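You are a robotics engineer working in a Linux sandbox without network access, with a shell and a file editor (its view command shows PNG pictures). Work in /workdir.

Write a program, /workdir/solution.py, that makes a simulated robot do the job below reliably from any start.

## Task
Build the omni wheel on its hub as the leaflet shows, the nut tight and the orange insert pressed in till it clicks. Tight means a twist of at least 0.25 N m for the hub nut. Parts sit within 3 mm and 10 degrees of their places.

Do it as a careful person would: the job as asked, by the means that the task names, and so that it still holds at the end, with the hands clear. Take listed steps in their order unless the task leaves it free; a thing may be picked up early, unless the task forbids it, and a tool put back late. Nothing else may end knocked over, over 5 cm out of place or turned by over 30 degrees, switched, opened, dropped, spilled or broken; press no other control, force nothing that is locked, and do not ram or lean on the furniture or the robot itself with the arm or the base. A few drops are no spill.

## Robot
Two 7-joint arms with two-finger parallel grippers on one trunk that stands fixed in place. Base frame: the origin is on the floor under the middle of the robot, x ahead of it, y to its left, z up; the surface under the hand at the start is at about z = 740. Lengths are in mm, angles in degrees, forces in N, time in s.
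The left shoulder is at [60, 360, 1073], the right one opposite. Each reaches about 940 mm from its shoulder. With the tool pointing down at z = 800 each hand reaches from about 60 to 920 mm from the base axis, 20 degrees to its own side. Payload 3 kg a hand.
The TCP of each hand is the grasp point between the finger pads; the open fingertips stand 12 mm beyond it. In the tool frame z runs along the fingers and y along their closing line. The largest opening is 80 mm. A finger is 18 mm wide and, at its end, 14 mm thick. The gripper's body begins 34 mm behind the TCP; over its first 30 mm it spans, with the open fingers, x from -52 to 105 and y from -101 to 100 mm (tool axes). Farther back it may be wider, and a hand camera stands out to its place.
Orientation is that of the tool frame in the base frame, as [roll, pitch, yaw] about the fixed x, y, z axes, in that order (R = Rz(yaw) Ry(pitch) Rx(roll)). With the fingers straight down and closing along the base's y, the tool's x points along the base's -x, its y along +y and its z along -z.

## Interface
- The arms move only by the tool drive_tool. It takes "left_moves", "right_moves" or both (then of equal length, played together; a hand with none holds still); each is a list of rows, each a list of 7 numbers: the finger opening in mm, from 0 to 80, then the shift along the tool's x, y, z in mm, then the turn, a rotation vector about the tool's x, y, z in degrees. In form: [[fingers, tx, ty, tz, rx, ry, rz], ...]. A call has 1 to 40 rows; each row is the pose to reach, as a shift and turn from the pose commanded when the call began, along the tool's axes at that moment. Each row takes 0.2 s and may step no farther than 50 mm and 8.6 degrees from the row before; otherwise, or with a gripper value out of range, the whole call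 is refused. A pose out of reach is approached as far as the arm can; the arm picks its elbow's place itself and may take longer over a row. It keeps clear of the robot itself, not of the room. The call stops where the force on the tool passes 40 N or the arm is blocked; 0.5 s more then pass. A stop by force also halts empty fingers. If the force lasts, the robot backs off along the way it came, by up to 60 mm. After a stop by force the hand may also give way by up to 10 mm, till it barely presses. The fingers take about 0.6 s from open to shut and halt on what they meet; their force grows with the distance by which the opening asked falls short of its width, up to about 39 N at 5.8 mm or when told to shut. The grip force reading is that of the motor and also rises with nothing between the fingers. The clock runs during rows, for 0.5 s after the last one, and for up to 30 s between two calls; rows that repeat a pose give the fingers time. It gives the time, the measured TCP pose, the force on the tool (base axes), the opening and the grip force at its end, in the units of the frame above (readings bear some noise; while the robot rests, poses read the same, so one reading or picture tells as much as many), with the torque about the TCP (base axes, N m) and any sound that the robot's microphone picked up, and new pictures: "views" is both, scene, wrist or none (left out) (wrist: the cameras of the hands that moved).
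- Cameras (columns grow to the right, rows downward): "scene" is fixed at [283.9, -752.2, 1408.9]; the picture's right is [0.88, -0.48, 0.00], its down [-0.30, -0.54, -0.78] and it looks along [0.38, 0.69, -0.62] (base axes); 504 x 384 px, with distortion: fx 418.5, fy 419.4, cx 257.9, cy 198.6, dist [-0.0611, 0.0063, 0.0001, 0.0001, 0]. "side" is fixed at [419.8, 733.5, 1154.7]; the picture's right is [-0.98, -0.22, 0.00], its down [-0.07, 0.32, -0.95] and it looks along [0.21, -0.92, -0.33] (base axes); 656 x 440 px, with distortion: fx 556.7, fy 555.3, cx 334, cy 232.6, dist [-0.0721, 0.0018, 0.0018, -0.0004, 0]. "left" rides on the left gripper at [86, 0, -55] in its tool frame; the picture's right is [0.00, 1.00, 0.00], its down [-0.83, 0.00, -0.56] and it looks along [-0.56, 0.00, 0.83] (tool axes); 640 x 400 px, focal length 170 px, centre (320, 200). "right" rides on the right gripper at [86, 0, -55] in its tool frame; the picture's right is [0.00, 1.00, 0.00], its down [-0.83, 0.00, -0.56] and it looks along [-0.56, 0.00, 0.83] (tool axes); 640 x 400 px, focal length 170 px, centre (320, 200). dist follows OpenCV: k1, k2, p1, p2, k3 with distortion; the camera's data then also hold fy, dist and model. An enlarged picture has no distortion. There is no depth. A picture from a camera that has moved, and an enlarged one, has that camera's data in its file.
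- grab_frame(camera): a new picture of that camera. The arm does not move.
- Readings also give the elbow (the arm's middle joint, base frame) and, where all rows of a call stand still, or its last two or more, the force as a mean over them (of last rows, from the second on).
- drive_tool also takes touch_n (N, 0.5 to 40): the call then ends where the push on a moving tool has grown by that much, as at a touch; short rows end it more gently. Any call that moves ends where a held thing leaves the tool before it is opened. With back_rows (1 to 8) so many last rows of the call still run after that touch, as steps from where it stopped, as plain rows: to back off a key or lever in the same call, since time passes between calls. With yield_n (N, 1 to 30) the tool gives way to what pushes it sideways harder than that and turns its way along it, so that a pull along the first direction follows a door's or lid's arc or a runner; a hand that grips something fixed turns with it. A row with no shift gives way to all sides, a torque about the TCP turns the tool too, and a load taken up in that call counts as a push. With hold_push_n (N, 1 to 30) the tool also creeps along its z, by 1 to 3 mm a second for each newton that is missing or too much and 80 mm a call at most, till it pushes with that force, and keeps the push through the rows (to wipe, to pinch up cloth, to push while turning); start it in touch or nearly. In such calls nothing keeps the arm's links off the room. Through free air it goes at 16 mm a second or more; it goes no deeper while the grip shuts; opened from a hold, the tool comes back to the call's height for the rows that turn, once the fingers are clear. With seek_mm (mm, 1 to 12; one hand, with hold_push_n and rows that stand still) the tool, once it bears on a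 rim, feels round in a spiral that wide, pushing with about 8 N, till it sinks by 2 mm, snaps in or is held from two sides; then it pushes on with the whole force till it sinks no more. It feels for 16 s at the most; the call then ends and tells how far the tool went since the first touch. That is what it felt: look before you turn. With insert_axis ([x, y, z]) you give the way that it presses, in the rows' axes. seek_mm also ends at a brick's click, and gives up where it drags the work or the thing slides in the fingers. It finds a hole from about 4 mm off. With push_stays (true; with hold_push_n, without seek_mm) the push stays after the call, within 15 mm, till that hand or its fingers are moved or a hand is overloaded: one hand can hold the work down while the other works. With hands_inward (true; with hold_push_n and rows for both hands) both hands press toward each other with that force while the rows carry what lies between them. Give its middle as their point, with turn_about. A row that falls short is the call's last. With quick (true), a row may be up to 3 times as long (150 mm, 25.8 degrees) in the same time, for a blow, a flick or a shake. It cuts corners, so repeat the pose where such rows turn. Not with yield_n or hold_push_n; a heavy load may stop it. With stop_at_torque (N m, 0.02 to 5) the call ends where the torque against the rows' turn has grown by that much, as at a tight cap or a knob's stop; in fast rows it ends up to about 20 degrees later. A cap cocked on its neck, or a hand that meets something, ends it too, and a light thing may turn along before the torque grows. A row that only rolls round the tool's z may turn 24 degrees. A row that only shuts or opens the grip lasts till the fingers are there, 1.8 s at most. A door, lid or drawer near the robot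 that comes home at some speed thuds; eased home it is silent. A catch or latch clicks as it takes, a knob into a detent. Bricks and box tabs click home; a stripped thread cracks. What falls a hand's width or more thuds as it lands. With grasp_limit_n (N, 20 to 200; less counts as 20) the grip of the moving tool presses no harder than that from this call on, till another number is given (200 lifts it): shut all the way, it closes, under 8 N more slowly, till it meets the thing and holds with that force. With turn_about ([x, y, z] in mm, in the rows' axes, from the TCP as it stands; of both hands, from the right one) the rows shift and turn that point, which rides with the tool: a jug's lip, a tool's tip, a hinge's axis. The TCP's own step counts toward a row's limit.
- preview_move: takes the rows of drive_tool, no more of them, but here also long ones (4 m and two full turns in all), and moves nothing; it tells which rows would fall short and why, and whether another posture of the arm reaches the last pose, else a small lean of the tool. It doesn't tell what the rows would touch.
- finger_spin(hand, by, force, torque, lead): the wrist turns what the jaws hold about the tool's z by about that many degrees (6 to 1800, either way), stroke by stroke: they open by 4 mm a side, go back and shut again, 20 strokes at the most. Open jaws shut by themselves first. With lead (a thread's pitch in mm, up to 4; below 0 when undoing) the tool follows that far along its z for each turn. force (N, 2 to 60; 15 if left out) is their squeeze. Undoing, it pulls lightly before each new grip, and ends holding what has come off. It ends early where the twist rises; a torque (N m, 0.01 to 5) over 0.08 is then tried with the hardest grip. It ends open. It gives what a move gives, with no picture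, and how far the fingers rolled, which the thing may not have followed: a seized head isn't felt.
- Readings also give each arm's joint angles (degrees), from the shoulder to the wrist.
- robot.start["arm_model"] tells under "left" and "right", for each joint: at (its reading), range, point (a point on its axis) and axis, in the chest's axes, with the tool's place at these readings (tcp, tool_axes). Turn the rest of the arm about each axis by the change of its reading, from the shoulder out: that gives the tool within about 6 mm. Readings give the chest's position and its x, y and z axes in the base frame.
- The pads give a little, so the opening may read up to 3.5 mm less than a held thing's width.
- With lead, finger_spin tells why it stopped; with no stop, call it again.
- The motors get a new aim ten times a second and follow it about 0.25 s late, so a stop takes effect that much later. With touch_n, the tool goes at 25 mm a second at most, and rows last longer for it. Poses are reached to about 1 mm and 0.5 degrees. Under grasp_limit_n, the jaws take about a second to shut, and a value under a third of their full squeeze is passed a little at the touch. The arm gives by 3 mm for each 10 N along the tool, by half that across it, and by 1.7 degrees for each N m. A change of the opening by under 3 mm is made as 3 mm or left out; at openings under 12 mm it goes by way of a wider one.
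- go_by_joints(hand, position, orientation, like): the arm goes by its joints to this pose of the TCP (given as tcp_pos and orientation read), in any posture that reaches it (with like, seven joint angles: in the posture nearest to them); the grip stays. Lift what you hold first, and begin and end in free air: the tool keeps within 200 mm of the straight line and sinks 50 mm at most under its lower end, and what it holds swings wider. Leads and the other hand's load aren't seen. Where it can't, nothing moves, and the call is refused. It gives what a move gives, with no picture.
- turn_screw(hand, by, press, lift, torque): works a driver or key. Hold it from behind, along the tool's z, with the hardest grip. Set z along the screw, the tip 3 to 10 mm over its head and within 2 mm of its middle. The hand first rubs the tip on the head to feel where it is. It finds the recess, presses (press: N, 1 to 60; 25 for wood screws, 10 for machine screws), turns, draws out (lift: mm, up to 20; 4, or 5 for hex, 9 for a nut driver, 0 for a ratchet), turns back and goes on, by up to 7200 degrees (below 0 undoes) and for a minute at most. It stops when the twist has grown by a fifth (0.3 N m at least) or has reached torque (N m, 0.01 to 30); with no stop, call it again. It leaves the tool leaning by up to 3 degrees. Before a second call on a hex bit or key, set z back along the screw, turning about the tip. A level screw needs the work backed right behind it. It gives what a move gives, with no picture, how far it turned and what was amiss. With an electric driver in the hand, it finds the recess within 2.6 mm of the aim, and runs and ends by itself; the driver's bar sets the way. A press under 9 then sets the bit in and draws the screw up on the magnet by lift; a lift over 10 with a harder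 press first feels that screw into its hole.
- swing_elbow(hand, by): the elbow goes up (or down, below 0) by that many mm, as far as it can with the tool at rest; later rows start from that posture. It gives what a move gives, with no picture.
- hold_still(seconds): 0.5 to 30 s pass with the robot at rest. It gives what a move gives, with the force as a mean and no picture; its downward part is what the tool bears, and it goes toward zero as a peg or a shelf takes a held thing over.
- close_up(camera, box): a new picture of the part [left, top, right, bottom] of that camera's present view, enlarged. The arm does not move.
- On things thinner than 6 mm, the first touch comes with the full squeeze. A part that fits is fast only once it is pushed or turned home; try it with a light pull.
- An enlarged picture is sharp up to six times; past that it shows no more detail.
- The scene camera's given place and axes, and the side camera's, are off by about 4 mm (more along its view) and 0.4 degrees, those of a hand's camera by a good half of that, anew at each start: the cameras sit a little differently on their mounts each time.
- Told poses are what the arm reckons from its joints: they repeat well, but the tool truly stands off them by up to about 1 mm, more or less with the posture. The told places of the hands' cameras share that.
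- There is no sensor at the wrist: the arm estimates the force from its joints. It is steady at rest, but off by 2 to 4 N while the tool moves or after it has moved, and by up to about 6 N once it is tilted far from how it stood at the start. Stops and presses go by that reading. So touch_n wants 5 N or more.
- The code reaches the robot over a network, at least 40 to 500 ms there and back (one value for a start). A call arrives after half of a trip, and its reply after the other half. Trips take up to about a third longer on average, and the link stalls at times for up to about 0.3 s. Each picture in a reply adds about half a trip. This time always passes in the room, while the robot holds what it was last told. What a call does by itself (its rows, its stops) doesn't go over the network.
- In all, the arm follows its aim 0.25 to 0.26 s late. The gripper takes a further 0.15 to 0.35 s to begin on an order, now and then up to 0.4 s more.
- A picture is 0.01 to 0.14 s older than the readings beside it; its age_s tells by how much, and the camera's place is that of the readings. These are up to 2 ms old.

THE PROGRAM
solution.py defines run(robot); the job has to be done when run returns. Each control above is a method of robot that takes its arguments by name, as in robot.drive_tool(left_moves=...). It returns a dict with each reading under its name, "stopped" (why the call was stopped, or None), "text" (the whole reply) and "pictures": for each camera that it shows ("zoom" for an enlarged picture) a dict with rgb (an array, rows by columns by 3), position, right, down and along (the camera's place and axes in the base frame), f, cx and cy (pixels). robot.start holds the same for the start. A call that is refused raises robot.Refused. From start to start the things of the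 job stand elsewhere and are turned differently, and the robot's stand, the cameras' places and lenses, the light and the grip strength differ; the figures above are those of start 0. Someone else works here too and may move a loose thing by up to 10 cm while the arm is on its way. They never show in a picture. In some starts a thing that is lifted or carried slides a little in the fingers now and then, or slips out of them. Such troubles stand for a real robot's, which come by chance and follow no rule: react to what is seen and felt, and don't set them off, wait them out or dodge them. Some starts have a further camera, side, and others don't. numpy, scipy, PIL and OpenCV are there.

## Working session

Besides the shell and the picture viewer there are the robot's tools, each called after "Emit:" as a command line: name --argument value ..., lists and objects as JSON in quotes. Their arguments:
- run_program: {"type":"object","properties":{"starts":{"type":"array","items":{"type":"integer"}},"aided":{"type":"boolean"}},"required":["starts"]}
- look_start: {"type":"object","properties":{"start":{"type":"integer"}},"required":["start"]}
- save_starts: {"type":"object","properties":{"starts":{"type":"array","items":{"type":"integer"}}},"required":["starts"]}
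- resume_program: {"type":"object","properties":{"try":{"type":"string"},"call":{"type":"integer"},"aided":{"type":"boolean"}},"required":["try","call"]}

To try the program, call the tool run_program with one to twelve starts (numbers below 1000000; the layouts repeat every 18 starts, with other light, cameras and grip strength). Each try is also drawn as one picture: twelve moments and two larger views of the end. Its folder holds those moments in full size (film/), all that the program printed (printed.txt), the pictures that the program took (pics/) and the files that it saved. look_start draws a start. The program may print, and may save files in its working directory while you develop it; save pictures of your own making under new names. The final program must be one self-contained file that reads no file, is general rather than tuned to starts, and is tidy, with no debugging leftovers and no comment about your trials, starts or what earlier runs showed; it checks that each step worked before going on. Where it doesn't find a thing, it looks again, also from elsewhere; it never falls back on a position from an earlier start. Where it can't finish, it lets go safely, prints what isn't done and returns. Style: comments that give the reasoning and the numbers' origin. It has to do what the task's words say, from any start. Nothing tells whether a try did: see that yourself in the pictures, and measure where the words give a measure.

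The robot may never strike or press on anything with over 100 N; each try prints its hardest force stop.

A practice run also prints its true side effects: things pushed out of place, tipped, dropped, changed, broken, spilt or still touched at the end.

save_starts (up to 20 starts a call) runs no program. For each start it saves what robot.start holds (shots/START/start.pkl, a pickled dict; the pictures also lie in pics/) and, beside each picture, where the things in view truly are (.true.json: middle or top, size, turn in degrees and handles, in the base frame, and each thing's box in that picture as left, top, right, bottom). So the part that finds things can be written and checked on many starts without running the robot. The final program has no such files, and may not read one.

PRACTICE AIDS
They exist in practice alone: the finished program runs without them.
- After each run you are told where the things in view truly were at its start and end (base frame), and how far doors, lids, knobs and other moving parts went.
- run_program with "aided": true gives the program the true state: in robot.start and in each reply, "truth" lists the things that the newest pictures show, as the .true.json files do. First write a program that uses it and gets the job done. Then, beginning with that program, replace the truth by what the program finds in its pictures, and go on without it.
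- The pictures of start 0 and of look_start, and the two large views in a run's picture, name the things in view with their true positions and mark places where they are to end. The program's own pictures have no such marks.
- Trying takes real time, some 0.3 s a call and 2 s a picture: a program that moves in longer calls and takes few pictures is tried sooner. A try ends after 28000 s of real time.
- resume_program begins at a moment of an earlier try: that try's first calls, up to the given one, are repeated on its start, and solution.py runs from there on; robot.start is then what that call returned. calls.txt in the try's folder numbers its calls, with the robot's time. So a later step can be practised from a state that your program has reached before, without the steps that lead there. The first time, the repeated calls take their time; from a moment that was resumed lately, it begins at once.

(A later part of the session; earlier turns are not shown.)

```bash
cd /workdir && cat src/d_arm.py src/e_plan.py
```

```text
# ---------------------------------------------------------------------- arms

# The hand camera in the tool frame, as the robot's description gives it.
CAMERA = pose([86, 0, -55], np.array([[0, 1, 0], [-0.826, 0, -0.564], [-0.564, 0, 0.826]]).T)
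FOCAL, PICTURE = 170.0, np.array([640.0, 400.0])
# From the arm model: shoulder to elbow, elbow to wrist, the forearm's axis off
# that line, and the wrist's offsets beside and behind the TCP.
UPPER_ARM, FOREARM, FOREARM_SKEW, WRIST_BESIDE, WRIST_BEHIND = 326.6, 392.8, 12.1, 88.0, 207.0


class Arm:
    def __init__(self, robot, side):
        self.robot, self.side = robot, side
        self.sign = 1 if side == "left" else -1
        model = robot.start["arm_model"][side]
        self.shoulder = np.add(robot.start["chest position"], model["point"][0])
        self.roll_range = model["range"][6]
        self.mount = np.eye(4)      # where the camera truly sits, in its told frame
        self.white = np.ones(3)     # the gains that make the table neutral in its pictures
        self.load = self.grip = None
        self.heard_click = False    # since it last began to lower something
        self.read(robot.start)
        self.opening = min(self.width, 80.0)    # the opening last asked for

    def read(self, reply):
        angles = reply[self.side + "_orientation"]
        self.pose = pose(reply[self.side + "_tcp_pos"],
                         Rotation.from_euler("xyz", angles, degrees=True).as_matrix())
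        self.width = reply[self.side + "_gripper_width"]
        self.squeeze = reply[self.side + "_grip_force"]
        self.twist, self.roll = (reply[self.side + "_joint angles"][k] for k in (2, 6))
        self.heard_click |= any(sound in str(reply.get("heard")) for sound in ("click", "snap"))
        return reply

    def call(self, control, **arguments):
        """A call that is broken off may have moved the arm, so it is read anew then, too."""
        try:
            return self.read(control(**arguments))
        except self.robot.Refused as refusal:
            self.read(self.robot.hold_still(seconds=0.5))
            self.opening = self.opening if self.load else min(self.width, 80.0)
            raise Trouble(refusal) from refusal

    def posture(self, tool):
        """Estimate, for an elbow that points up: the reach to spare, the last joint's angle, and
        how far the wrist is swung out of the arm's plane.  It takes a stack of poses, too."""
        x, y, along, position = np.moveaxis(tool[..., :3, :], -1, 0)
        flange = position - WRIST_BEHIND * along - self.shoulder
        outward = unit(flange * [1, 1, 0])
        beside = unit(outward - along * dot(outward, along))
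        for _ in range(3):
            wrist = flange - WRIST_BESIDE * beside
            span = np.sqrt(dot(wrist, wrist))
            ahead = wrist / span
            cosine = (FOREARM ** 2 + span ** 2 - UPPER_ARM ** 2) / (2 * FOREARM * span)
            dip = np.arccos(np.minimum(1.0, cosine)) + math.radians(FOREARM_SKEW)
            forearm = ahead * np.cos(dip) - unit(Z - ahead * ahead[..., 2:]) * np.sin(dip)
            beside = unit(forearm - along * dot(forearm, along))
            beside *= np.sign(dot(beside, outward))
        roll = self.sign * np.degrees(np.arctan2(-dot(beside, y), -dot(beside, x)))
        middle = sum(self.roll_range) / 2
        swing = np.degrees(np.arccos(np.minimum(dot(unit(beside * [1, 1, 0]), outward), 1)))
        return UPPER_ARM + FOREARM - span[..., 0], middle + wrap(roll[..., 0] - middle), swing[..., 0]

    def strain(self, tool):
        """A cost that grows as the pose nears the arm's limits; infinite past them.  The estimate
        is good to about 1 mm for the reach, and to about 10 degrees for the last joint."""
        spare, roll, swing = self.posture(tool)
        free = np.minimum(roll - self.roll_range[0], self.roll_range[1] - roll)
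        excess = np.maximum([(35 - spare) / 16, (10 - spare) / 2, (30 - free) / 8, (swing - 35) / 12], 0)
        return np.where((spare < 3) | (free < 10), np.inf, excess.sum(0))

    def sweep(self, start, goal, roll=None):
        """Poses from start to goal, turning the way that keeps the last joint (at roll, or
        as it now is) within its range.  Steps stay well under a row's 50 mm and 8.6 degrees."""
        roll = self.roll if roll is None else roll
        (yaw, lean), (goal_yaw, goal_lean) = yaw_and_lean(start), yaw_and_lean(goal)
        swing = wrap(heading(goal[:3, 3] - self.shoulder) - heading(start[:3, 3] - self.shoulder))
        expected = swing + self.sign * (self.posture(goal)[1] - roll)
        by = expected + wrap(goal_yaw - yaw - expected)
        shift, tip = goal[:3, 3] - start[:3, 3], goal_lean - lean
        steps = math.ceil(max(np.linalg.norm(shift) / 35, math.hypot(by, np.linalg.norm(tip)) / 7, 1))
        return [pointing_down(start[:3, 3] + shift * k, yaw + by * k, lean + tip * k)
                for k in np.arange(1, steps + 1) / steps]

    def rows(self, poses):
        """Rows count from the measured pose, so what one call falls short is made up by the next."""
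        rows, rotation = [], np.zeros(3)
        for tool in poses:
            local = inverse(self.pose) @ tool
            short = turn_vector(local[:3, :3])      # past half a turn, go on the long way round
            rotation = min(short, short - 360 * unit(short), key=lambda way: np.linalg.norm(way - rotation))
            rows.append([float(v) for v in (self.opening, *local[:3, 3], *rotation)])
        return rows

    def drive(self, poses, **options):
        """Play the poses; tell why that stopped, if it did.  24 rows turn under half a turn."""
        stopped = None
        while poses and not stopped:
            if self.off(poses[0]) > 42 or angle_between(self.pose, poses[0]) > 8:      # it fell short
                poses = straight(self.pose, poses[0]) + poses[1:]
            moves, poses = {self.side + "_moves": self.rows(poses[:24])}, poses[24:]
            stopped = self.call(self.robot.drive_tool, **moves, **options)["stopped"]
            if self.load and (self.width < self.grip.width / 2 or "left the tool" in (stopped or "")):
                name, self.load = self.load.shape.name, None
                raise Trouble(f"the {name} slipped from the fingers")
        return stopped

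    def line(self, goal, step=30.0, **options):
        return self.drive(straight(self.pose, goal, step), **options)

    def off(self, goal):
        return float(np.linalg.norm(self.pose[:3, 3] - goal[:3, 3]))

    def align(self, goal, within, **options):
        """A move ends some 0.3 mm and 0.3 degrees off, by chance: repeat it till it is near enough."""
        for tries in range(8):
            stopped = self.line(goal, **options)
            slack = 1 + tries / 8
            if stopped or apart(self.pose, goal) < within * slack and angle_between(self.pose, goal) < 0.5 * slack:
                return stopped
        if self.off(goal) > 2:
            raise Trouble(f"the {self.side} hand fell short")
        return None

    def lower(self, by, force):
        """Straight down till it meets that force.  At 7 mm a second the stop, which comes
        0.25 s late, adds about 5 N."""
        self.heard_click = False
        return self.line(shifted(self.pose, -Z * by), step=1.4, touch_n=force)

    def press(self, force):
        """Push along the fingers for 2.4 s.  Unlike plain rows, this keeps the arm from skating outward."""
        self.drive([self.pose] * 12, hold_push_n=force)

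    def set_opening(self, opening):
        """The gripper may begin late, so wait till it is there, or till it stands still and squeezes."""
        self.opening = float(opening)
        for _ in range(4):
            before = self.width
            self.drive([self.pose] * 3)
            if abs(self.width - opening) < 1.5 or opening < self.width and (
                    self.squeeze > 25 or self.squeeze > 8 and abs(self.width - before) < 0.3):
                return

    def reaches(self, poses):
        """Ask the robot itself, which also knows its body and the other arm."""
        every = math.ceil(len(poses) / 39)
        moves = {self.side + "_moves": self.rows(poses[every - 1:-1:every] + poses[-1:])}
        return "every row is in reach" in self.robot.preview_move(**moves)["text"]

    def unwind(self, position):
        """Point down there with the elbow on top (these joint angles), whatever posture it had."""
        with contextlib.suppress(Trouble):
            self.call(self.robot.go_by_joints, hand=self.side, position=position, orientation=[180, 0, 180],
                      like=[-14, 15, 0, 110, 0, 57, -14])

    def spin(self, by, squeeze, torque):
        """Turn the nut (1.5 mm a turn) between the fingers; tell whether it resisted with that torque."""
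        reply = self.call(self.robot.finger_spin, hand=self.side, by=by, force=squeeze, torque=torque, lead=1.5)
        self.opening = min(self.width, 80.0)
        return "torque asked for" in (reply["stopped"] or "")

    def picture(self, box):
        reply = self.robot.close_up(camera=self.side, box=[float(v) for v in box])
        return View(reply["pictures"]["zoom"], self)

    def look(self, point, radius):
        """An enlarged picture of what lies within radius of a point."""
        x, y, depth = place(inverse(self.pose @ CAMERA), np.asarray(point, float))
        centre = PICTURE / 2 + FOCAL * np.array([x, y]) / depth
        zoom = np.clip(200 * depth / (FOCAL * radius), 1.05, 6)
        half = PICTURE / 2 / zoom
        centre = np.clip(centre, half, PICTURE - half)
        return self.picture([*(centre - half), *(centre + half)])


# ------------------------------------------------------------------ planning

# Grips and poses are ranked by costs: a point stands for about 2 mm less room round the
# fingers, or for a lean of some 12 degrees.  Points add up over picking and placing.

# The part of the table that the hands can work on, and the height map's extent (1 mm cells).
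WORK_LOW, WORK_HIGH = np.array([320.0, -570.0]), np.array([910.0, 570.0])
MAP_LOW, MAP_SIZE = np.array([200.0, -760.0]), np.array([900, 1520])


@dataclasses.dataclass(eq=False)
class Part:
    shape: object
    frame: np.ndarray
    seen_near: bool = False

    @property
    def middle(self):
        return place(self.frame, Z * (self.shape.bottom + self.shape.top) / 2)


def cells(points):
    return tuple(np.clip((points[..., k] - (MAP_LOW[k] - 0.5)).astype(int), 0, MAP_SIZE[k] - 1) for k in (0, 1))


@functools.lru_cache(100)
def footprint(shape, numbers):
    """The map's cells under a part, and its heights there; numbers are those of its pose."""
    points = place(np.reshape(numbers, (4, 4)), shape.cloud)
    points = points[np.argsort(-points[:, 2])]
    highest = points[np.unique(np.ravel_multi_index(cells(points), MAP_SIZE), return_index=True)[1]]
    return cells(highest), highest[:, 2]


def with_parts(ground, parts):
    heights = ground.copy()
    for part in parts:
        under, tops = footprint(part.shape, tuple(part.frame.flat))
        heights[under] = np.maximum(heights[under], tops)
    return heights


def box_skin(boxes, margin, spacing):
    """Points on the sides and front faces of boxes that are widened by a margin."""
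    skins = []
    for low, high in boxes + np.array([[-1, -1, 0], [1, 1, 0]]) * margin:
        axes = [np.linspace(a, b, math.ceil((b - a) / step) + 1)
                for a, b, step in zip(low, high, (spacing, spacing, 2 * spacing))]
        grid = np.stack(np.meshgrid(*axes), -1).reshape(-1, 3)
        skins.append(grid[(grid[:, :2] == low[:2]).any(1) | (grid == high).any(1)])
    return np.vstack(skins)


@functools.cache
def hand_skin(narrow, wide, margin):
    """The hand's surface with a side margin.  The body, far from the measured part and near
    things that are less well known, keeps three times that to the sides and twice that below."""
    return np.vstack([box_skin(finger_boxes(narrow, wide), margin, 2.5),
                      box_skin(BODY_BOXES, 3 * margin, 6.0) + 2 * margin * Z])


def clearance(heights, tool, skin):
    points = place(tool, skin)
    return float((points[:, 2] - heights[cells(points)]).min())


def backed(tool, by):
    return tool @ pose(-Z * by)


@dataclasses.dataclass(eq=False)
class Grip:
    held: np.ndarray    # the part's pose in the tool frame
    width: float        # of the part between the pads
    opening: float
    cost: float
    final: bool         # whether the part can go into the wheel from this grip


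def list_grips(shape):
    """Ways to hold a part, cheapest first.  Pitching the tool about its closing line brings the
    wrist nearer to the shoulder and lifts the camera over things."""
    grips = []

    def add(point, yaw, pitch, depth, width, spare, cost, final):
        """The point of the part lies depth beyond the TCP; the fingertips are at 12."""
        tool = backed(pose(point, turn(Z * yaw) @ DOWN @ turn(Y * pitch)), depth)
        grips.append(Grip(inverse(tool), width, width + 2 * spare, cost + (pitch / 14) ** 2, final))

    if shape is ROLLER:
        # By the end faces, with the fingertips 1.8 mm over the pins: closing squares it and centres it
        # along its axis, where it has least play, and at its seat the fingers stay over the plate.
        for spare in (3.5, 2):
            add(Z * (ROLLER.PIN + 1.8), 90, 0, 12, 30, spare, 3.5 - spare, True)
        # Across the barrel, even askew, for one that is hard to get at.  It must then be put down again.
        for skew, pitch, depth, spare in itertools.product(range(-32, 33, 16), range(-32, 33, 4), (7, 9.5), (5, 3)):
            add([0, 0, 0], skew, pitch, depth, 20, spare + abs(skew) // 6,
                abs(skew) / 5 + (depth - 7) / 2 + (5 - spare) / 2, False)
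    else:
        # Plates by the boss with the fingertips just over the star, the nut low, the insert by the
        # top of its head, so that the fingertips still clear the nut when it is home.
        tips, width, pitches = {WHITE_PLATE: (23.5, 42, (0, 6, 12)), TOP_PLATE: (10.5, 52, (0, 6, 12)),
                                NUT: (2.5, 48, (0, 7, 14, 21)), INSERT: (9.5, 25, (0, 7, 14, 21))}[shape]
        for yaw, pitch, spare in itertools.product((0, 15, 30, 45) if shape.period else (0,),
                                                   sorted({*pitches, *(-p for p in pitches)}), (6, 3)):
            corner = 9 * math.sin(math.radians(abs(pitch)))     # how much lower a pad's corner hangs
            add(Z * (tips + corner), yaw, pitch, 12, width, spare, (6 - spare) / 2,
                shape not in (NUT, INSERT) or abs(pitch) < 10)      # these two are pressed down
    return sorted(grips, key=lambda grip: grip.cost)


GRIPS = {shape: list_grips(shape) for shape in (ROLLER, WHITE_PLATE, TOP_PLATE, NUT, INSERT)}


@functools.cache
def likenesses(shape, in_wheel):
    """The costs and the poses of the turns that leave the part looking the same.

    At a seat, a lean of 15 degrees would bring a fingertip's corner onto the plate before the
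    pins are half in their notches, and a camera on the hub's side has the hub in its way.
    """
    if shape is not ROLLER:
        yaws = np.arange(0, 360, shape.period or 15)
        return np.zeros(len(yaws)), np.array([spun(yaw) for yaw in yaws])
    rolls, gentle, inside = (range(-12, 13, 4), 6, 4.0) if in_wheel else (range(-32, 33, 4), 12, 0.0)
    turns = list(itertools.product(rolls, (0, 1)))
    return (np.array([(roll / gentle) ** 2 + inside * end for roll, end in turns]),
            np.array([pose(rotation=turn(X * roll) @ turn(Z * 180 * end)) for roll, end in turns]))


BACK_OFF = 16.0     # along the fingers: the tips then are clear of a roller or a boss
CHOICE = 2.0        # options that cost this much more than the best one are not looked at


def stances(arm, heights, shape, frame, grip, opening, in_wheel=False, limit=math.inf):
    """(cost, tool pose), cheapest first, of ways that the hand can hold the part there and back away."""
    costs, turns = likenesses(shape, in_wheel)
    tools = frame @ turns @ inverse(grip.held)
    costs = np.where(tools[:, 2, 2] < -0.75, costs + arm.strain(tools), np.inf)     # leaning 41 degrees at most
    tight, roomy = (hand_skin(grip.width - 2, opening, margin) for margin in (0.8, 3.5))
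    options = []
    for index in np.argsort(costs):
        cost, tool = costs[index], tools[index]
        if not cost < limit:
            break
        room = clearance(heights, tool, tight)
        if room > 0.3 and clearance(heights, backed(tool, BACK_OFF), tight) > 0.3:
            cost += np.clip(1 - clearance(heights, tool, roomy), 0, 6) / 2 + max(0.0, 2 - room)
            options.append((cost, tool))
            limit = min(limit, cost + CHOICE)
    return sorted(options, key=lambda option: option[0])


@dataclasses.dataclass(eq=False)
class Plan:
    cost: float
    arm: Arm
    part: Part
    grip: Grip
    pick: np.ndarray    # tool poses
    put: np.ndarray
    goal: np.ndarray    # the part's pose


def release_opening(grip):
    return grip.width + 5.0


def list_plans(arms, heights, part, goals, into_wheel):
    """The cheapest ways to take a part to one of the goals."""
    shape, plans, limit = part.shape, [], math.inf
    for grip, arm in itertools.product(GRIPS[shape], arms):
        if grip.cost > limit:
            break
        if into_wheel and not grip.final or np.linalg.norm(part.middle - arm.shoulder) > 1000:
            continue
        for cost, pick in stances(arm, heights, shape, part.frame, grip, grip.opening, False, limit - grip.cost)[:2]:
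            cost += grip.cost
            for goal in goals:
                for more, put in stances(arm, heights, shape, goal, grip, release_opening(grip),
                                         into_wheel, limit - cost)[:2]:
                    roll = abs(arm.posture(pick)[1] - arm.posture(put)[1])
                    plans.append(Plan(cost + more + roll / 250, arm, part, grip, pick, put, goal))
                    limit = min(limit, plans[-1].cost + CHOICE)
    return plans


def grip_cost(arms, heights, part, final):
    """What the best way to take hold of the part costs; infinite if there is none."""
    best = math.inf
    for grip, arm in itertools.product(GRIPS[part.shape], arms):
        if grip.cost < best and (grip.final or not final):
            for cost, _ in stances(arm, heights, part.shape, part.frame, grip, grip.opening, False, best - grip.cost):
                best = min(best, grip.cost + cost)
    return best


def map_ground(views, wheel, parts):
    """The heights of the table and of what stands on it besides the parts.

    There is no depth, so heights go by looks: large red or black things (the boxes of a
    wiring board) count as 64 mm high, and yellowish ones (trays, cables) as 9 mm.  Behind the
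    last part the leaflet leans, rising at about 50 degrees.
    """
    table = wheel[2, 3] - HUB_HEIGHT
    grid = level_grid(MAP_LOW, MAP_LOW + MAP_SIZE, table + 7)

    def looks(image):
        red, yellow = chroma(image)
        return np.dstack([(yellow > 0.18) & (red < 0.45) & (red > 0.05),
                          (likeness(image, "red") > 0.5) | (image.max(-1) < 0.33)]).astype(np.float32)

    flat, tall = (blend(views, grid, looks) > 0.5).astype(np.uint8).transpose(2, 0, 1).copy()
    tall[np.linalg.norm(grid[..., :2] - wheel[:2, 3], axis=-1) < STAR_RADIUS + 25] = 0
    tall = cv2.morphologyEx(cv2.morphologyEx(tall, cv2.MORPH_CLOSE, disc(3)), cv2.MORPH_OPEN, disc(14))
    for part in parts:
        if part.shape is INSERT:    # its blurred edge looks like wood
            flat[np.linalg.norm(grid[..., :2] - part.middle[:2], axis=-1) < INSERT.radius + 6] = 0
    ground = np.full(MAP_SIZE, table, np.float32)
    for mask, height, grow in ((flat, 8.5, 0), (tall, 64.0, 5)):
        mask = cv2.dilate(cv2.morphologyEx(mask, cv2.MORPH_OPEN, np.ones((2, 2)) if grow else disc(1)), disc(grow))
        for outline in cv2.findContours(mask, cv2.RETR_EXTERNAL, cv2.CHAIN_APPROX_SIMPLE)[0]:
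            if cv2.contourArea(outline) > 12:
                fill(ground, cv2.convexHull(outline)[:, 0, ::-1] * CELL, table + height)
    fill(ground, circle(64) + wheel[:2, 3] - MAP_LOW, table + 8)    # the hub's foot
    return ground


def with_leaflet(ground, foot, table):
    x = MAP_LOW[0] + np.arange(MAP_SIZE[0], dtype=np.float32)
    return np.maximum(ground, table + 1.2 * (x[:, None] - foot)).astype(np.float32)
```

```bash
cd /workdir && sed -n 1,340p src/f_job.py
```

```text
# --------------------------------------------------------- looking and moving

class Bench:
    """What is known of the table, and the moves that keep clear of it."""

    def __init__(self, robot):
        self.robot = robot
        self.arms = [Arm(robot, "left"), Arm(robot, "right")]
        self.parked = set()
        self.ground = np.full(MAP_SIZE, 830.0, np.float32)      # hub high, till it has been seen
        self.wheel = self.table = self.leaflet_foot = None
        self.loose, self.built = [], []
        self.surveys = 0

    def heights(self, without=None):
        return with_parts(self.ground, [part for part in self.built + self.loose if part is not without])

    @property
    def plate(self):
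        """The uppermost plate on the hub."""
        return [part for part in self.built if part.shape in (BOTTOM_PLATE, WHITE_PLATE, TOP_PLATE)][-1]

    def has(self, shape):
        return any(part.shape is shape for part in self.built)

    def look(self, arm, point, radius):
        view = arm.look(point, radius)
        view.hub = self.wheel
        return view

    def fly(self, arm, goal):
        """Go up, across and down, 18 mm over all that stands on the way: what slips then doesn't fall far."""
        narrow, wide = sorted([round(arm.width), round(arm.opening)])
        skin = hand_skin(narrow, wide, 5.0)
        if arm.load:
            skin = np.vstack([skin, place(arm.grip.held, arm.load.shape.cloud[::25])])
        heights = self.heights()
        floor = 18 + max(tool[2, 3] - clearance(heights, tool, skin)
                         for tool in [arm.pose] + arm.sweep(arm.pose, goal))
        first, last = (shifted(tool, Z * max(0.0, floor - tool[2, 3])) for tool in (arm.pose, goal))
        # A pose is repeated at each corner, or the lagging arm would cut it.
        way = straight(arm.pose, first) + [first] + arm.sweep(first, last) + [last] + straight(last, goal)
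        stopped = arm.drive(way)
        if not stopped and arm.off(goal) > 3:
            stopped = arm.line(goal)
        if stopped or arm.off(goal) > 6:
            raise Trouble(f"the {arm.side} hand did not arrive: {stopped or 'it fell short'}")

    def park(self, arm):
        """Rest aside, but not so near the shoulder that the upper arm has to pass the vertical."""
        rest = [630, arm.sign * 500, 1000]
        if arm not in self.parked:
            self.fly(arm, pointing_down(rest))
            self.parked.add(arm)
            if abs(arm.twist) > 30:
                arm.unwind(rest)

    def make_way(self, arm):
        """Park the other arm.  Park this one, too, if its upper arm has twisted so far that the
        first joint would soon meet its stop."""
        self.park(self.arms[arm is self.arms[0]])
        if abs(arm.twist) > 65 and not arm.load:
            self.park(arm)

    def travel(self, arm, goal):
        self.make_way(arm)
        self.parked.discard(arm)
        self.fly(arm, goal)

    def table_views(self):
        """Twelve pictures from 285 mm up, at about a pixel to the mm, cropped above the fingers.
        Every other survey stands a little elsewhere, to see behind things."""
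        aside = 45 * (self.surveys % 2)
        self.surveys += 1
        views = []
        for arm in sorted(self.arms, key=lambda arm: arm in self.parked):
            for x, y in ((450, 110), (620, 110), (790, 110), (790, 340), (620, 340), (450, 340)):
                self.travel(arm, pointing_down([x - aside / 2, arm.sign * (y + aside), 970]))
                views.append(arm.picture([120, 0, 520, 250]))
            self.park(arm)
        return views

    def wheel_views(self, arm, stands):
        """Pictures of the wheel from 190 mm, for each (yaw, sideways lean, backward lean)."""
        centre = self.wheel[:3, 3] + Z * (self.plate.shape.top if self.built else 0)
        outward = unit((centre - arm.shoulder) * [1, 1, 0])
        views = []
        for yaw, sideways, backward in stands:
            lean = outward * sideways + np.cross(outward, Z) * backward
            tool = pointing_down(centre, heading(outward) + yaw, lean) @ pose([20, 0, -105])
            while arm.posture(tool)[0] < 20:
                tool = shifted(tool, -10 * outward)
            self.travel(arm, tool)
            views.append(self.look(arm, centre, 85))
        return views

    def find_hub(self, views):
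        """Of the two blue stars, the higher one is the bottom plate on its hub."""
        stars = find(views, BOTTOM_PLATE, WORK_LOW, WORK_HIGH, 765, 4)
        frame = max((frame for frame, _ in stars), key=lambda frame: frame[2, 3], default=None)
        if frame is None or frame[2, 3] < 760:      # the top plate lies at about 750, this one at 773
            raise Trouble("the hub was not found")
        return frame

    def calibrate(self, views):
        """Turned and leaned views of the one plate tell how each camera truly sits on its hand."""
        frames = []
        for arm in self.arms[::-1]:
            arm.opening = 80.0
            near = self.wheel_views(arm, ((80, 0, 15), (0, 24, 5), (0, -24, 5), (-80, 0, 15)))
            near += sorted((view for view in views if view.arm is arm),
                           key=lambda view: apart(view.camera, self.wheel))[:2]
            frame, mount_leeway = self.wheel, (3, 3, 3, 0.4, 0.4, 0.4)  # a little over the robot's description
            for reach in (9.0, 2.0):
                frame, share = fit(near, BOTTOM_PLATE, frame, (6, 6, 6, 1e-3, 1e-3, 3), reach, mount_leeway)
            if share < SEEN:
                raise Trouble(f"the {arm.side} camera did not make out the bottom plate")
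            frames.append(frame)
        self.wheel = pose((frames[0][:3, 3] + frames[1][:3, 3]) / 2, frames[0][:3, :3])
        self.table = self.wheel[2, 3] - HUB_HEIGHT
        self.built = [Part(HUB, self.wheel), Part(BOTTOM_PLATE, self.wheel)]

    def survey(self):
        """Look over the whole table, and find every part that is not yet in the wheel."""
        views = self.table_views()
        if not self.built:
            for arm in self.arms:
                arm.white = white_gains([view for view in views if view.arm is arm])
            self.wheel = self.find_hub(views)
            self.calibrate(views)
        found = []
        for shape in GRIPS:
            if shape is ROLLER or not self.has(shape):
                resting = self.table - shape.bottom
                frames = find(views, shape, WORK_LOW, WORK_HIGH, resting + 2, 20 if shape is ROLLER else 3)
                # A loose part lies on the table, a tray or a loose plate.  Heights seen from so far up are
                # good to 4 mm; one under the table's top is raised to it, or no grip would seem to fit.
                found += [Part(shape, shifted(frame, Z * max(0.0, resting - frame[2, 3]))) for frame, _ in frames
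                          if -6 < frame[2, 3] - resting < 24 and apart(frame, self.wheel) > 35
                          and not any(np.linalg.norm(frame[:3, 3] - part.frame[:3, 3]) < 12 for part in self.built)]
        ground = map_ground(views, self.wheel, found)
        # Red patches on a box are no rollers.  The lists are in the order of their scores.
        found = [part for part in found if ground[cells(part.middle)] < self.table + 30]
        self.loose = []
        for shape in GRIPS:
            self.loose += [part for part in found if part.shape is shape][:self.wanting(shape)]
        if self.leaflet_foot is None:
            self.leaflet_foot = 15 + max([part.middle[0] + part.shape.radius for part in self.loose]
                                         + [self.wheel[0, 3] + 2 * STAR_RADIUS])
        self.ground = with_leaflet(ground, self.leaflet_foot, self.table)

    def wanting(self, shape):
        return (12 if shape is ROLLER else 1) - sum(part.shape is shape for part in self.built)

    def free_spots(self, part):
        """Poses on bare table that both arms reach, well away from the wheel and all else."""
        bare = (self.heights(part)[::4, ::4] < self.table + 2).astype(np.uint8)
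        room = 4 * cv2.distanceTransform(bare, cv2.DIST_L2, 5)
        spots = np.stack(np.meshgrid(*map(np.arange, bare.shape), indexing="ij"), -1) * 4 + MAP_LOW
        score = np.minimum(room, part.shape.radius + 45) - 0.04 * np.linalg.norm(spots - part.middle[:2], axis=-1)
        for arm in self.arms:
            score[np.linalg.norm(spots - arm.shoulder[:2], axis=-1) > 760] = -np.inf
        score[(np.linalg.norm(spots - self.wheel[:2, 3], axis=-1) < 165) | (spots[..., 0] < 440)] = -np.inf
        frames = []
        for _ in range(3):
            best = spots[np.unravel_index(score.argmax(), score.shape)]
            score[np.linalg.norm(spots - best, axis=-1) < 70] = -np.inf
            yaws = (0, 45, 90, 135) if part.shape is ROLLER else (0,)
            frames += [upright([*best, self.table - part.shape.bottom], yaw) for yaw in yaws]
        return frames


# ------------------------------------------------------------------ handling

class Handler(Bench):
    """Taking parts up and putting them down."""

    def __init__(self, robot):
        super().__init__(robot)
        self.unseen = []    # poses where the close look has failed
        self.moved = []     # poses where parts have been put down

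    def choose(self, plans):
        """The cheapest plan that the robot's own preview accepts; a change of arms costs a little."""
        plans = sorted(plans, key=lambda plan: plan.cost + 0.5 * (plan.arm in self.parked))
        refused = []
        for plan in plans:
            arm = plan.arm
            if any(other.arm is arm and angle_between(other.pick, plan.pick) < 6
                   and angle_between(other.put, plan.put) < 6 for other in refused):
                continue
            self.make_way(arm)
            there = arm.sweep(arm.pose, plan.pick)
            if arm.reaches(there + arm.sweep(plan.pick, plan.put, arm.posture(plan.pick)[1])):
                return plan
            refused.append(plan)
            if len(refused) > 12:
                break
        return None

    def in_sight(self, tool, part):
        """Whether the camera sees the part over what stands between."""
        eye = place(tool, CAMERA[:3, 3])
        line = part.middle + (eye - part.middle) * np.linspace(0.1, 1, 60)[:, None]
        return clearance(self.heights(part), np.eye(4), np.vstack([line, line - 9 * Z])) > 0

    def aim(self, plan):
        """The part may have been moved since the survey, so it is measured again from near.
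        Gives the tool pose that takes it."""
        arm, part = plan.arm, plan.part
        relative = inverse(part.frame) @ plan.pick
        stands = [shifted(backed(plan.pick, BACK_OFF), Z * rise) for rise in (35, 70, 110)]
        arm.opening = plan.grip.opening
        self.travel(arm, next((tool for tool in stands if self.in_sight(tool, part)), stands[-1]))
        view = self.look(arm, part.middle, part.shape.radius + 14)
        frame, score = refine([view], part.shape, part.frame, lying_leeway(part.shape, 0.7, 4))
        if score > SEEN:
            part.frame = levelled(frame)
        elif not any(apart(part.frame, other) < 3 for other in self.unseen):
            self.unseen.append(part.frame)      # if a new survey finds it here again, that is trusted
            raise Trouble(f"the {part.shape.name} is no longer where it was")
        tool = min((part.frame @ turned @ relative for turned in likenesses(part.shape, False)[1]),
                   key=lambda option: angle_between(option, plan.pick))
        # A turn of 4 degrees swings the camera by 7 mm, and the plan may not have room for that.
        if not part.seen_near and angle_between(tool, plan.pick) > 4:
            part.seen_near = True
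            raise Outdated
        return tool

    def pick(self, plan):
        arm, part, grip = plan.arm, plan.part, plan.grip
        tool = self.aim(plan)
        near = backed(tool, BACK_OFF)
        stopped = arm.line(shifted(near, Z * 20)) or arm.align(near, 0.8, touch_n=10, step=5)
        stopped = stopped or arm.line(tool, step=2.5, touch_n=7)
        if stopped and arm.off(tool) > 2.5:
            raise Trouble(f"the hand met something on its way down to the {part.shape.name}")
        arm.set_opening(0)
        for _ in range(2):
            if part.shape is ROLLER and grip.final and arm.width > 32:      # too low: they closed on the pins
                arm.set_opening(grip.opening + 1)
                arm.line(backed(arm.pose, 1.7))
                arm.set_opening(0)
        # The pads give, so the opening reads up to 3.5 mm under the part's width.
        if not grip.width - 4.5 < arm.width < grip.opening - 3:
            raise Trouble(f"the fingers closed to {arm.width} mm on the {part.shape.name}")
        held = inverse(arm.pose) @ tool @ grip.held
        held[1, 3] = grip.held[1, 3]    # closing has centred it, and has squared a roller
        if part.shape is ROLLER:
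            held[:3, :3] = grip.held[:3, :3]
        self.loose.remove(part)
        arm.load, arm.grip = part, dataclasses.replace(grip, held=held, width=max(grip.width, round(arm.width + 1)))

    def measure_held(self, arm):
        """Where the part truly sits between the fingers; it may have slid."""
        shape, guess = arm.load.shape, arm.pose @ arm.grip.held
        centre = place(guess, Z * (shape.bottom + shape.top) / 2)
        view = self.look(arm, centre + arm.pose[:3, 0] * shape.radius / 4, 0.65 * shape.radius + 12)
        yaw = 5 if shape.period else 1e-3
        leeway = (1.5, 2, 2, 1e-3, 0.15, 0.15) if shape is ROLLER else (2, 2, 0.5, 1, 1, yaw)
        frame, score = refine([view], shape, guess, leeway, 4.0, known=True)
        if score < 0.85:    # try it slid and swung between the pads, and take that if it fits clearly better
            slides = [arm.pose @ pose([x, 0, z], turn(Y * pitch)) @ arm.grip.held
                      for x, z, pitch in itertools.product((-5, 0, 5), (0, 5), (-12, 0, 12))]
            other = best_fit(refine([view], shape, slid, np.multiply(leeway, 4), known=True) for slid in slides)
            if other[1] > score + 0.15:
                frame, score = other
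        if score < SEEN:
            raise Trouble(f"the {shape.name} could not be made out in the hand")
        arm.grip.held = inverse(arm.pose) @ frame

    def let_go(self, arm):
        """Open a little, and back out along the fingers, then upward."""
        part = arm.load
        part.frame = arm.pose @ arm.grip.held
        arm.load = None
        arm.set_opening(release_opening(arm.grip))
        clear = backed(arm.pose, BACK_OFF)
        arm.drive(straight(arm.pose, clear, 4) + straight(clear, shifted(clear, Z * 20)))
        return part

    def set_down(self, arm):
        """Put what the hand holds on a free spot of the table."""
        part, heights = arm.load, self.heights()
        options = [option for spot in self.free_spots(part) for option in
                   stances(arm, heights, part.shape, spot, arm.grip, release_opening(arm.grip))]
        if not options:
            raise Trouble(f"there is no place to put the {part.shape.name} down")
        tool = min(options, key=lambda option: option[0] + abs(arm.posture(option[1])[1] - arm.roll) / 250)[1]
        self.travel(arm, shifted(tool, Z * 18))
        arm.lower(19.5, 6)
        self.loose.append(self.let_go(arm))
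        part.frame = upright([*part.frame[:2, 3], self.table - part.shape.bottom], heading(part.frame[:3, 0]))
        self.moved.append(part.frame)

    def was_moved(self, part):
        return any(apart(part.frame, other) < 10 for other in self.moved)

    def on_thread(self, part):
        return (part.shape is NUT and apart(part.frame, self.wheel) < 3 and tilt_of(part.frame) < 3
                and part.frame[2, 3] < self.wheel[2, 3] + THREAD_TOP - 2)

    def move_aside(self, part):
        """Take a part to where it can be gripped in any way.  Tell whether that was possible."""
        if self.was_moved(part) or self.on_thread(part):
            return False
        plan = self.choose(list_plans(self.arms, self.heights(part), part, self.free_spots(part)[::3], False))
        if not plan:
            return False
        try:
            self.pick(plan)
        except Outdated:
            return self.move_aside(part)
        self.set_down(plan.arm)
        return True

    def make_room(self, part):
        """Move the part aside, or else a neighbour that may be in the way.  Tell whether one was moved."""
        if self.move_aside(part):
            return True
        if grip_cost(self.arms, with_parts(self.ground, self.built), part, False) == math.inf:
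            return False
        neighbours = sorted((other for other in self.loose if other is not part
                             and apart(other.frame, part.frame) < other.shape.radius + 80),
                            key=lambda other: apart(other.frame, part.frame) - other.shape.radius)
        return any(self.move_aside(other) for other in neighbours)

    def plan_for(self, shape, goals):
        """A plan that takes a loose part of this shape to one of the goals.  Parts near the wheel
        go first, to make room.  With no direct way, the part or its neighbours are moved first."""
        while True:
            parts = sorted((part for part in self.loose if part.shape is shape),
                           key=lambda part: apart(part.frame, self.wheel))
            if not parts:
                raise Trouble(f"no loose {shape.name} is in sight")
            plans = []
            for rank, part in enumerate(parts):
                for plan in list_plans(self.arms, self.heights(part), part, goals, True):
```

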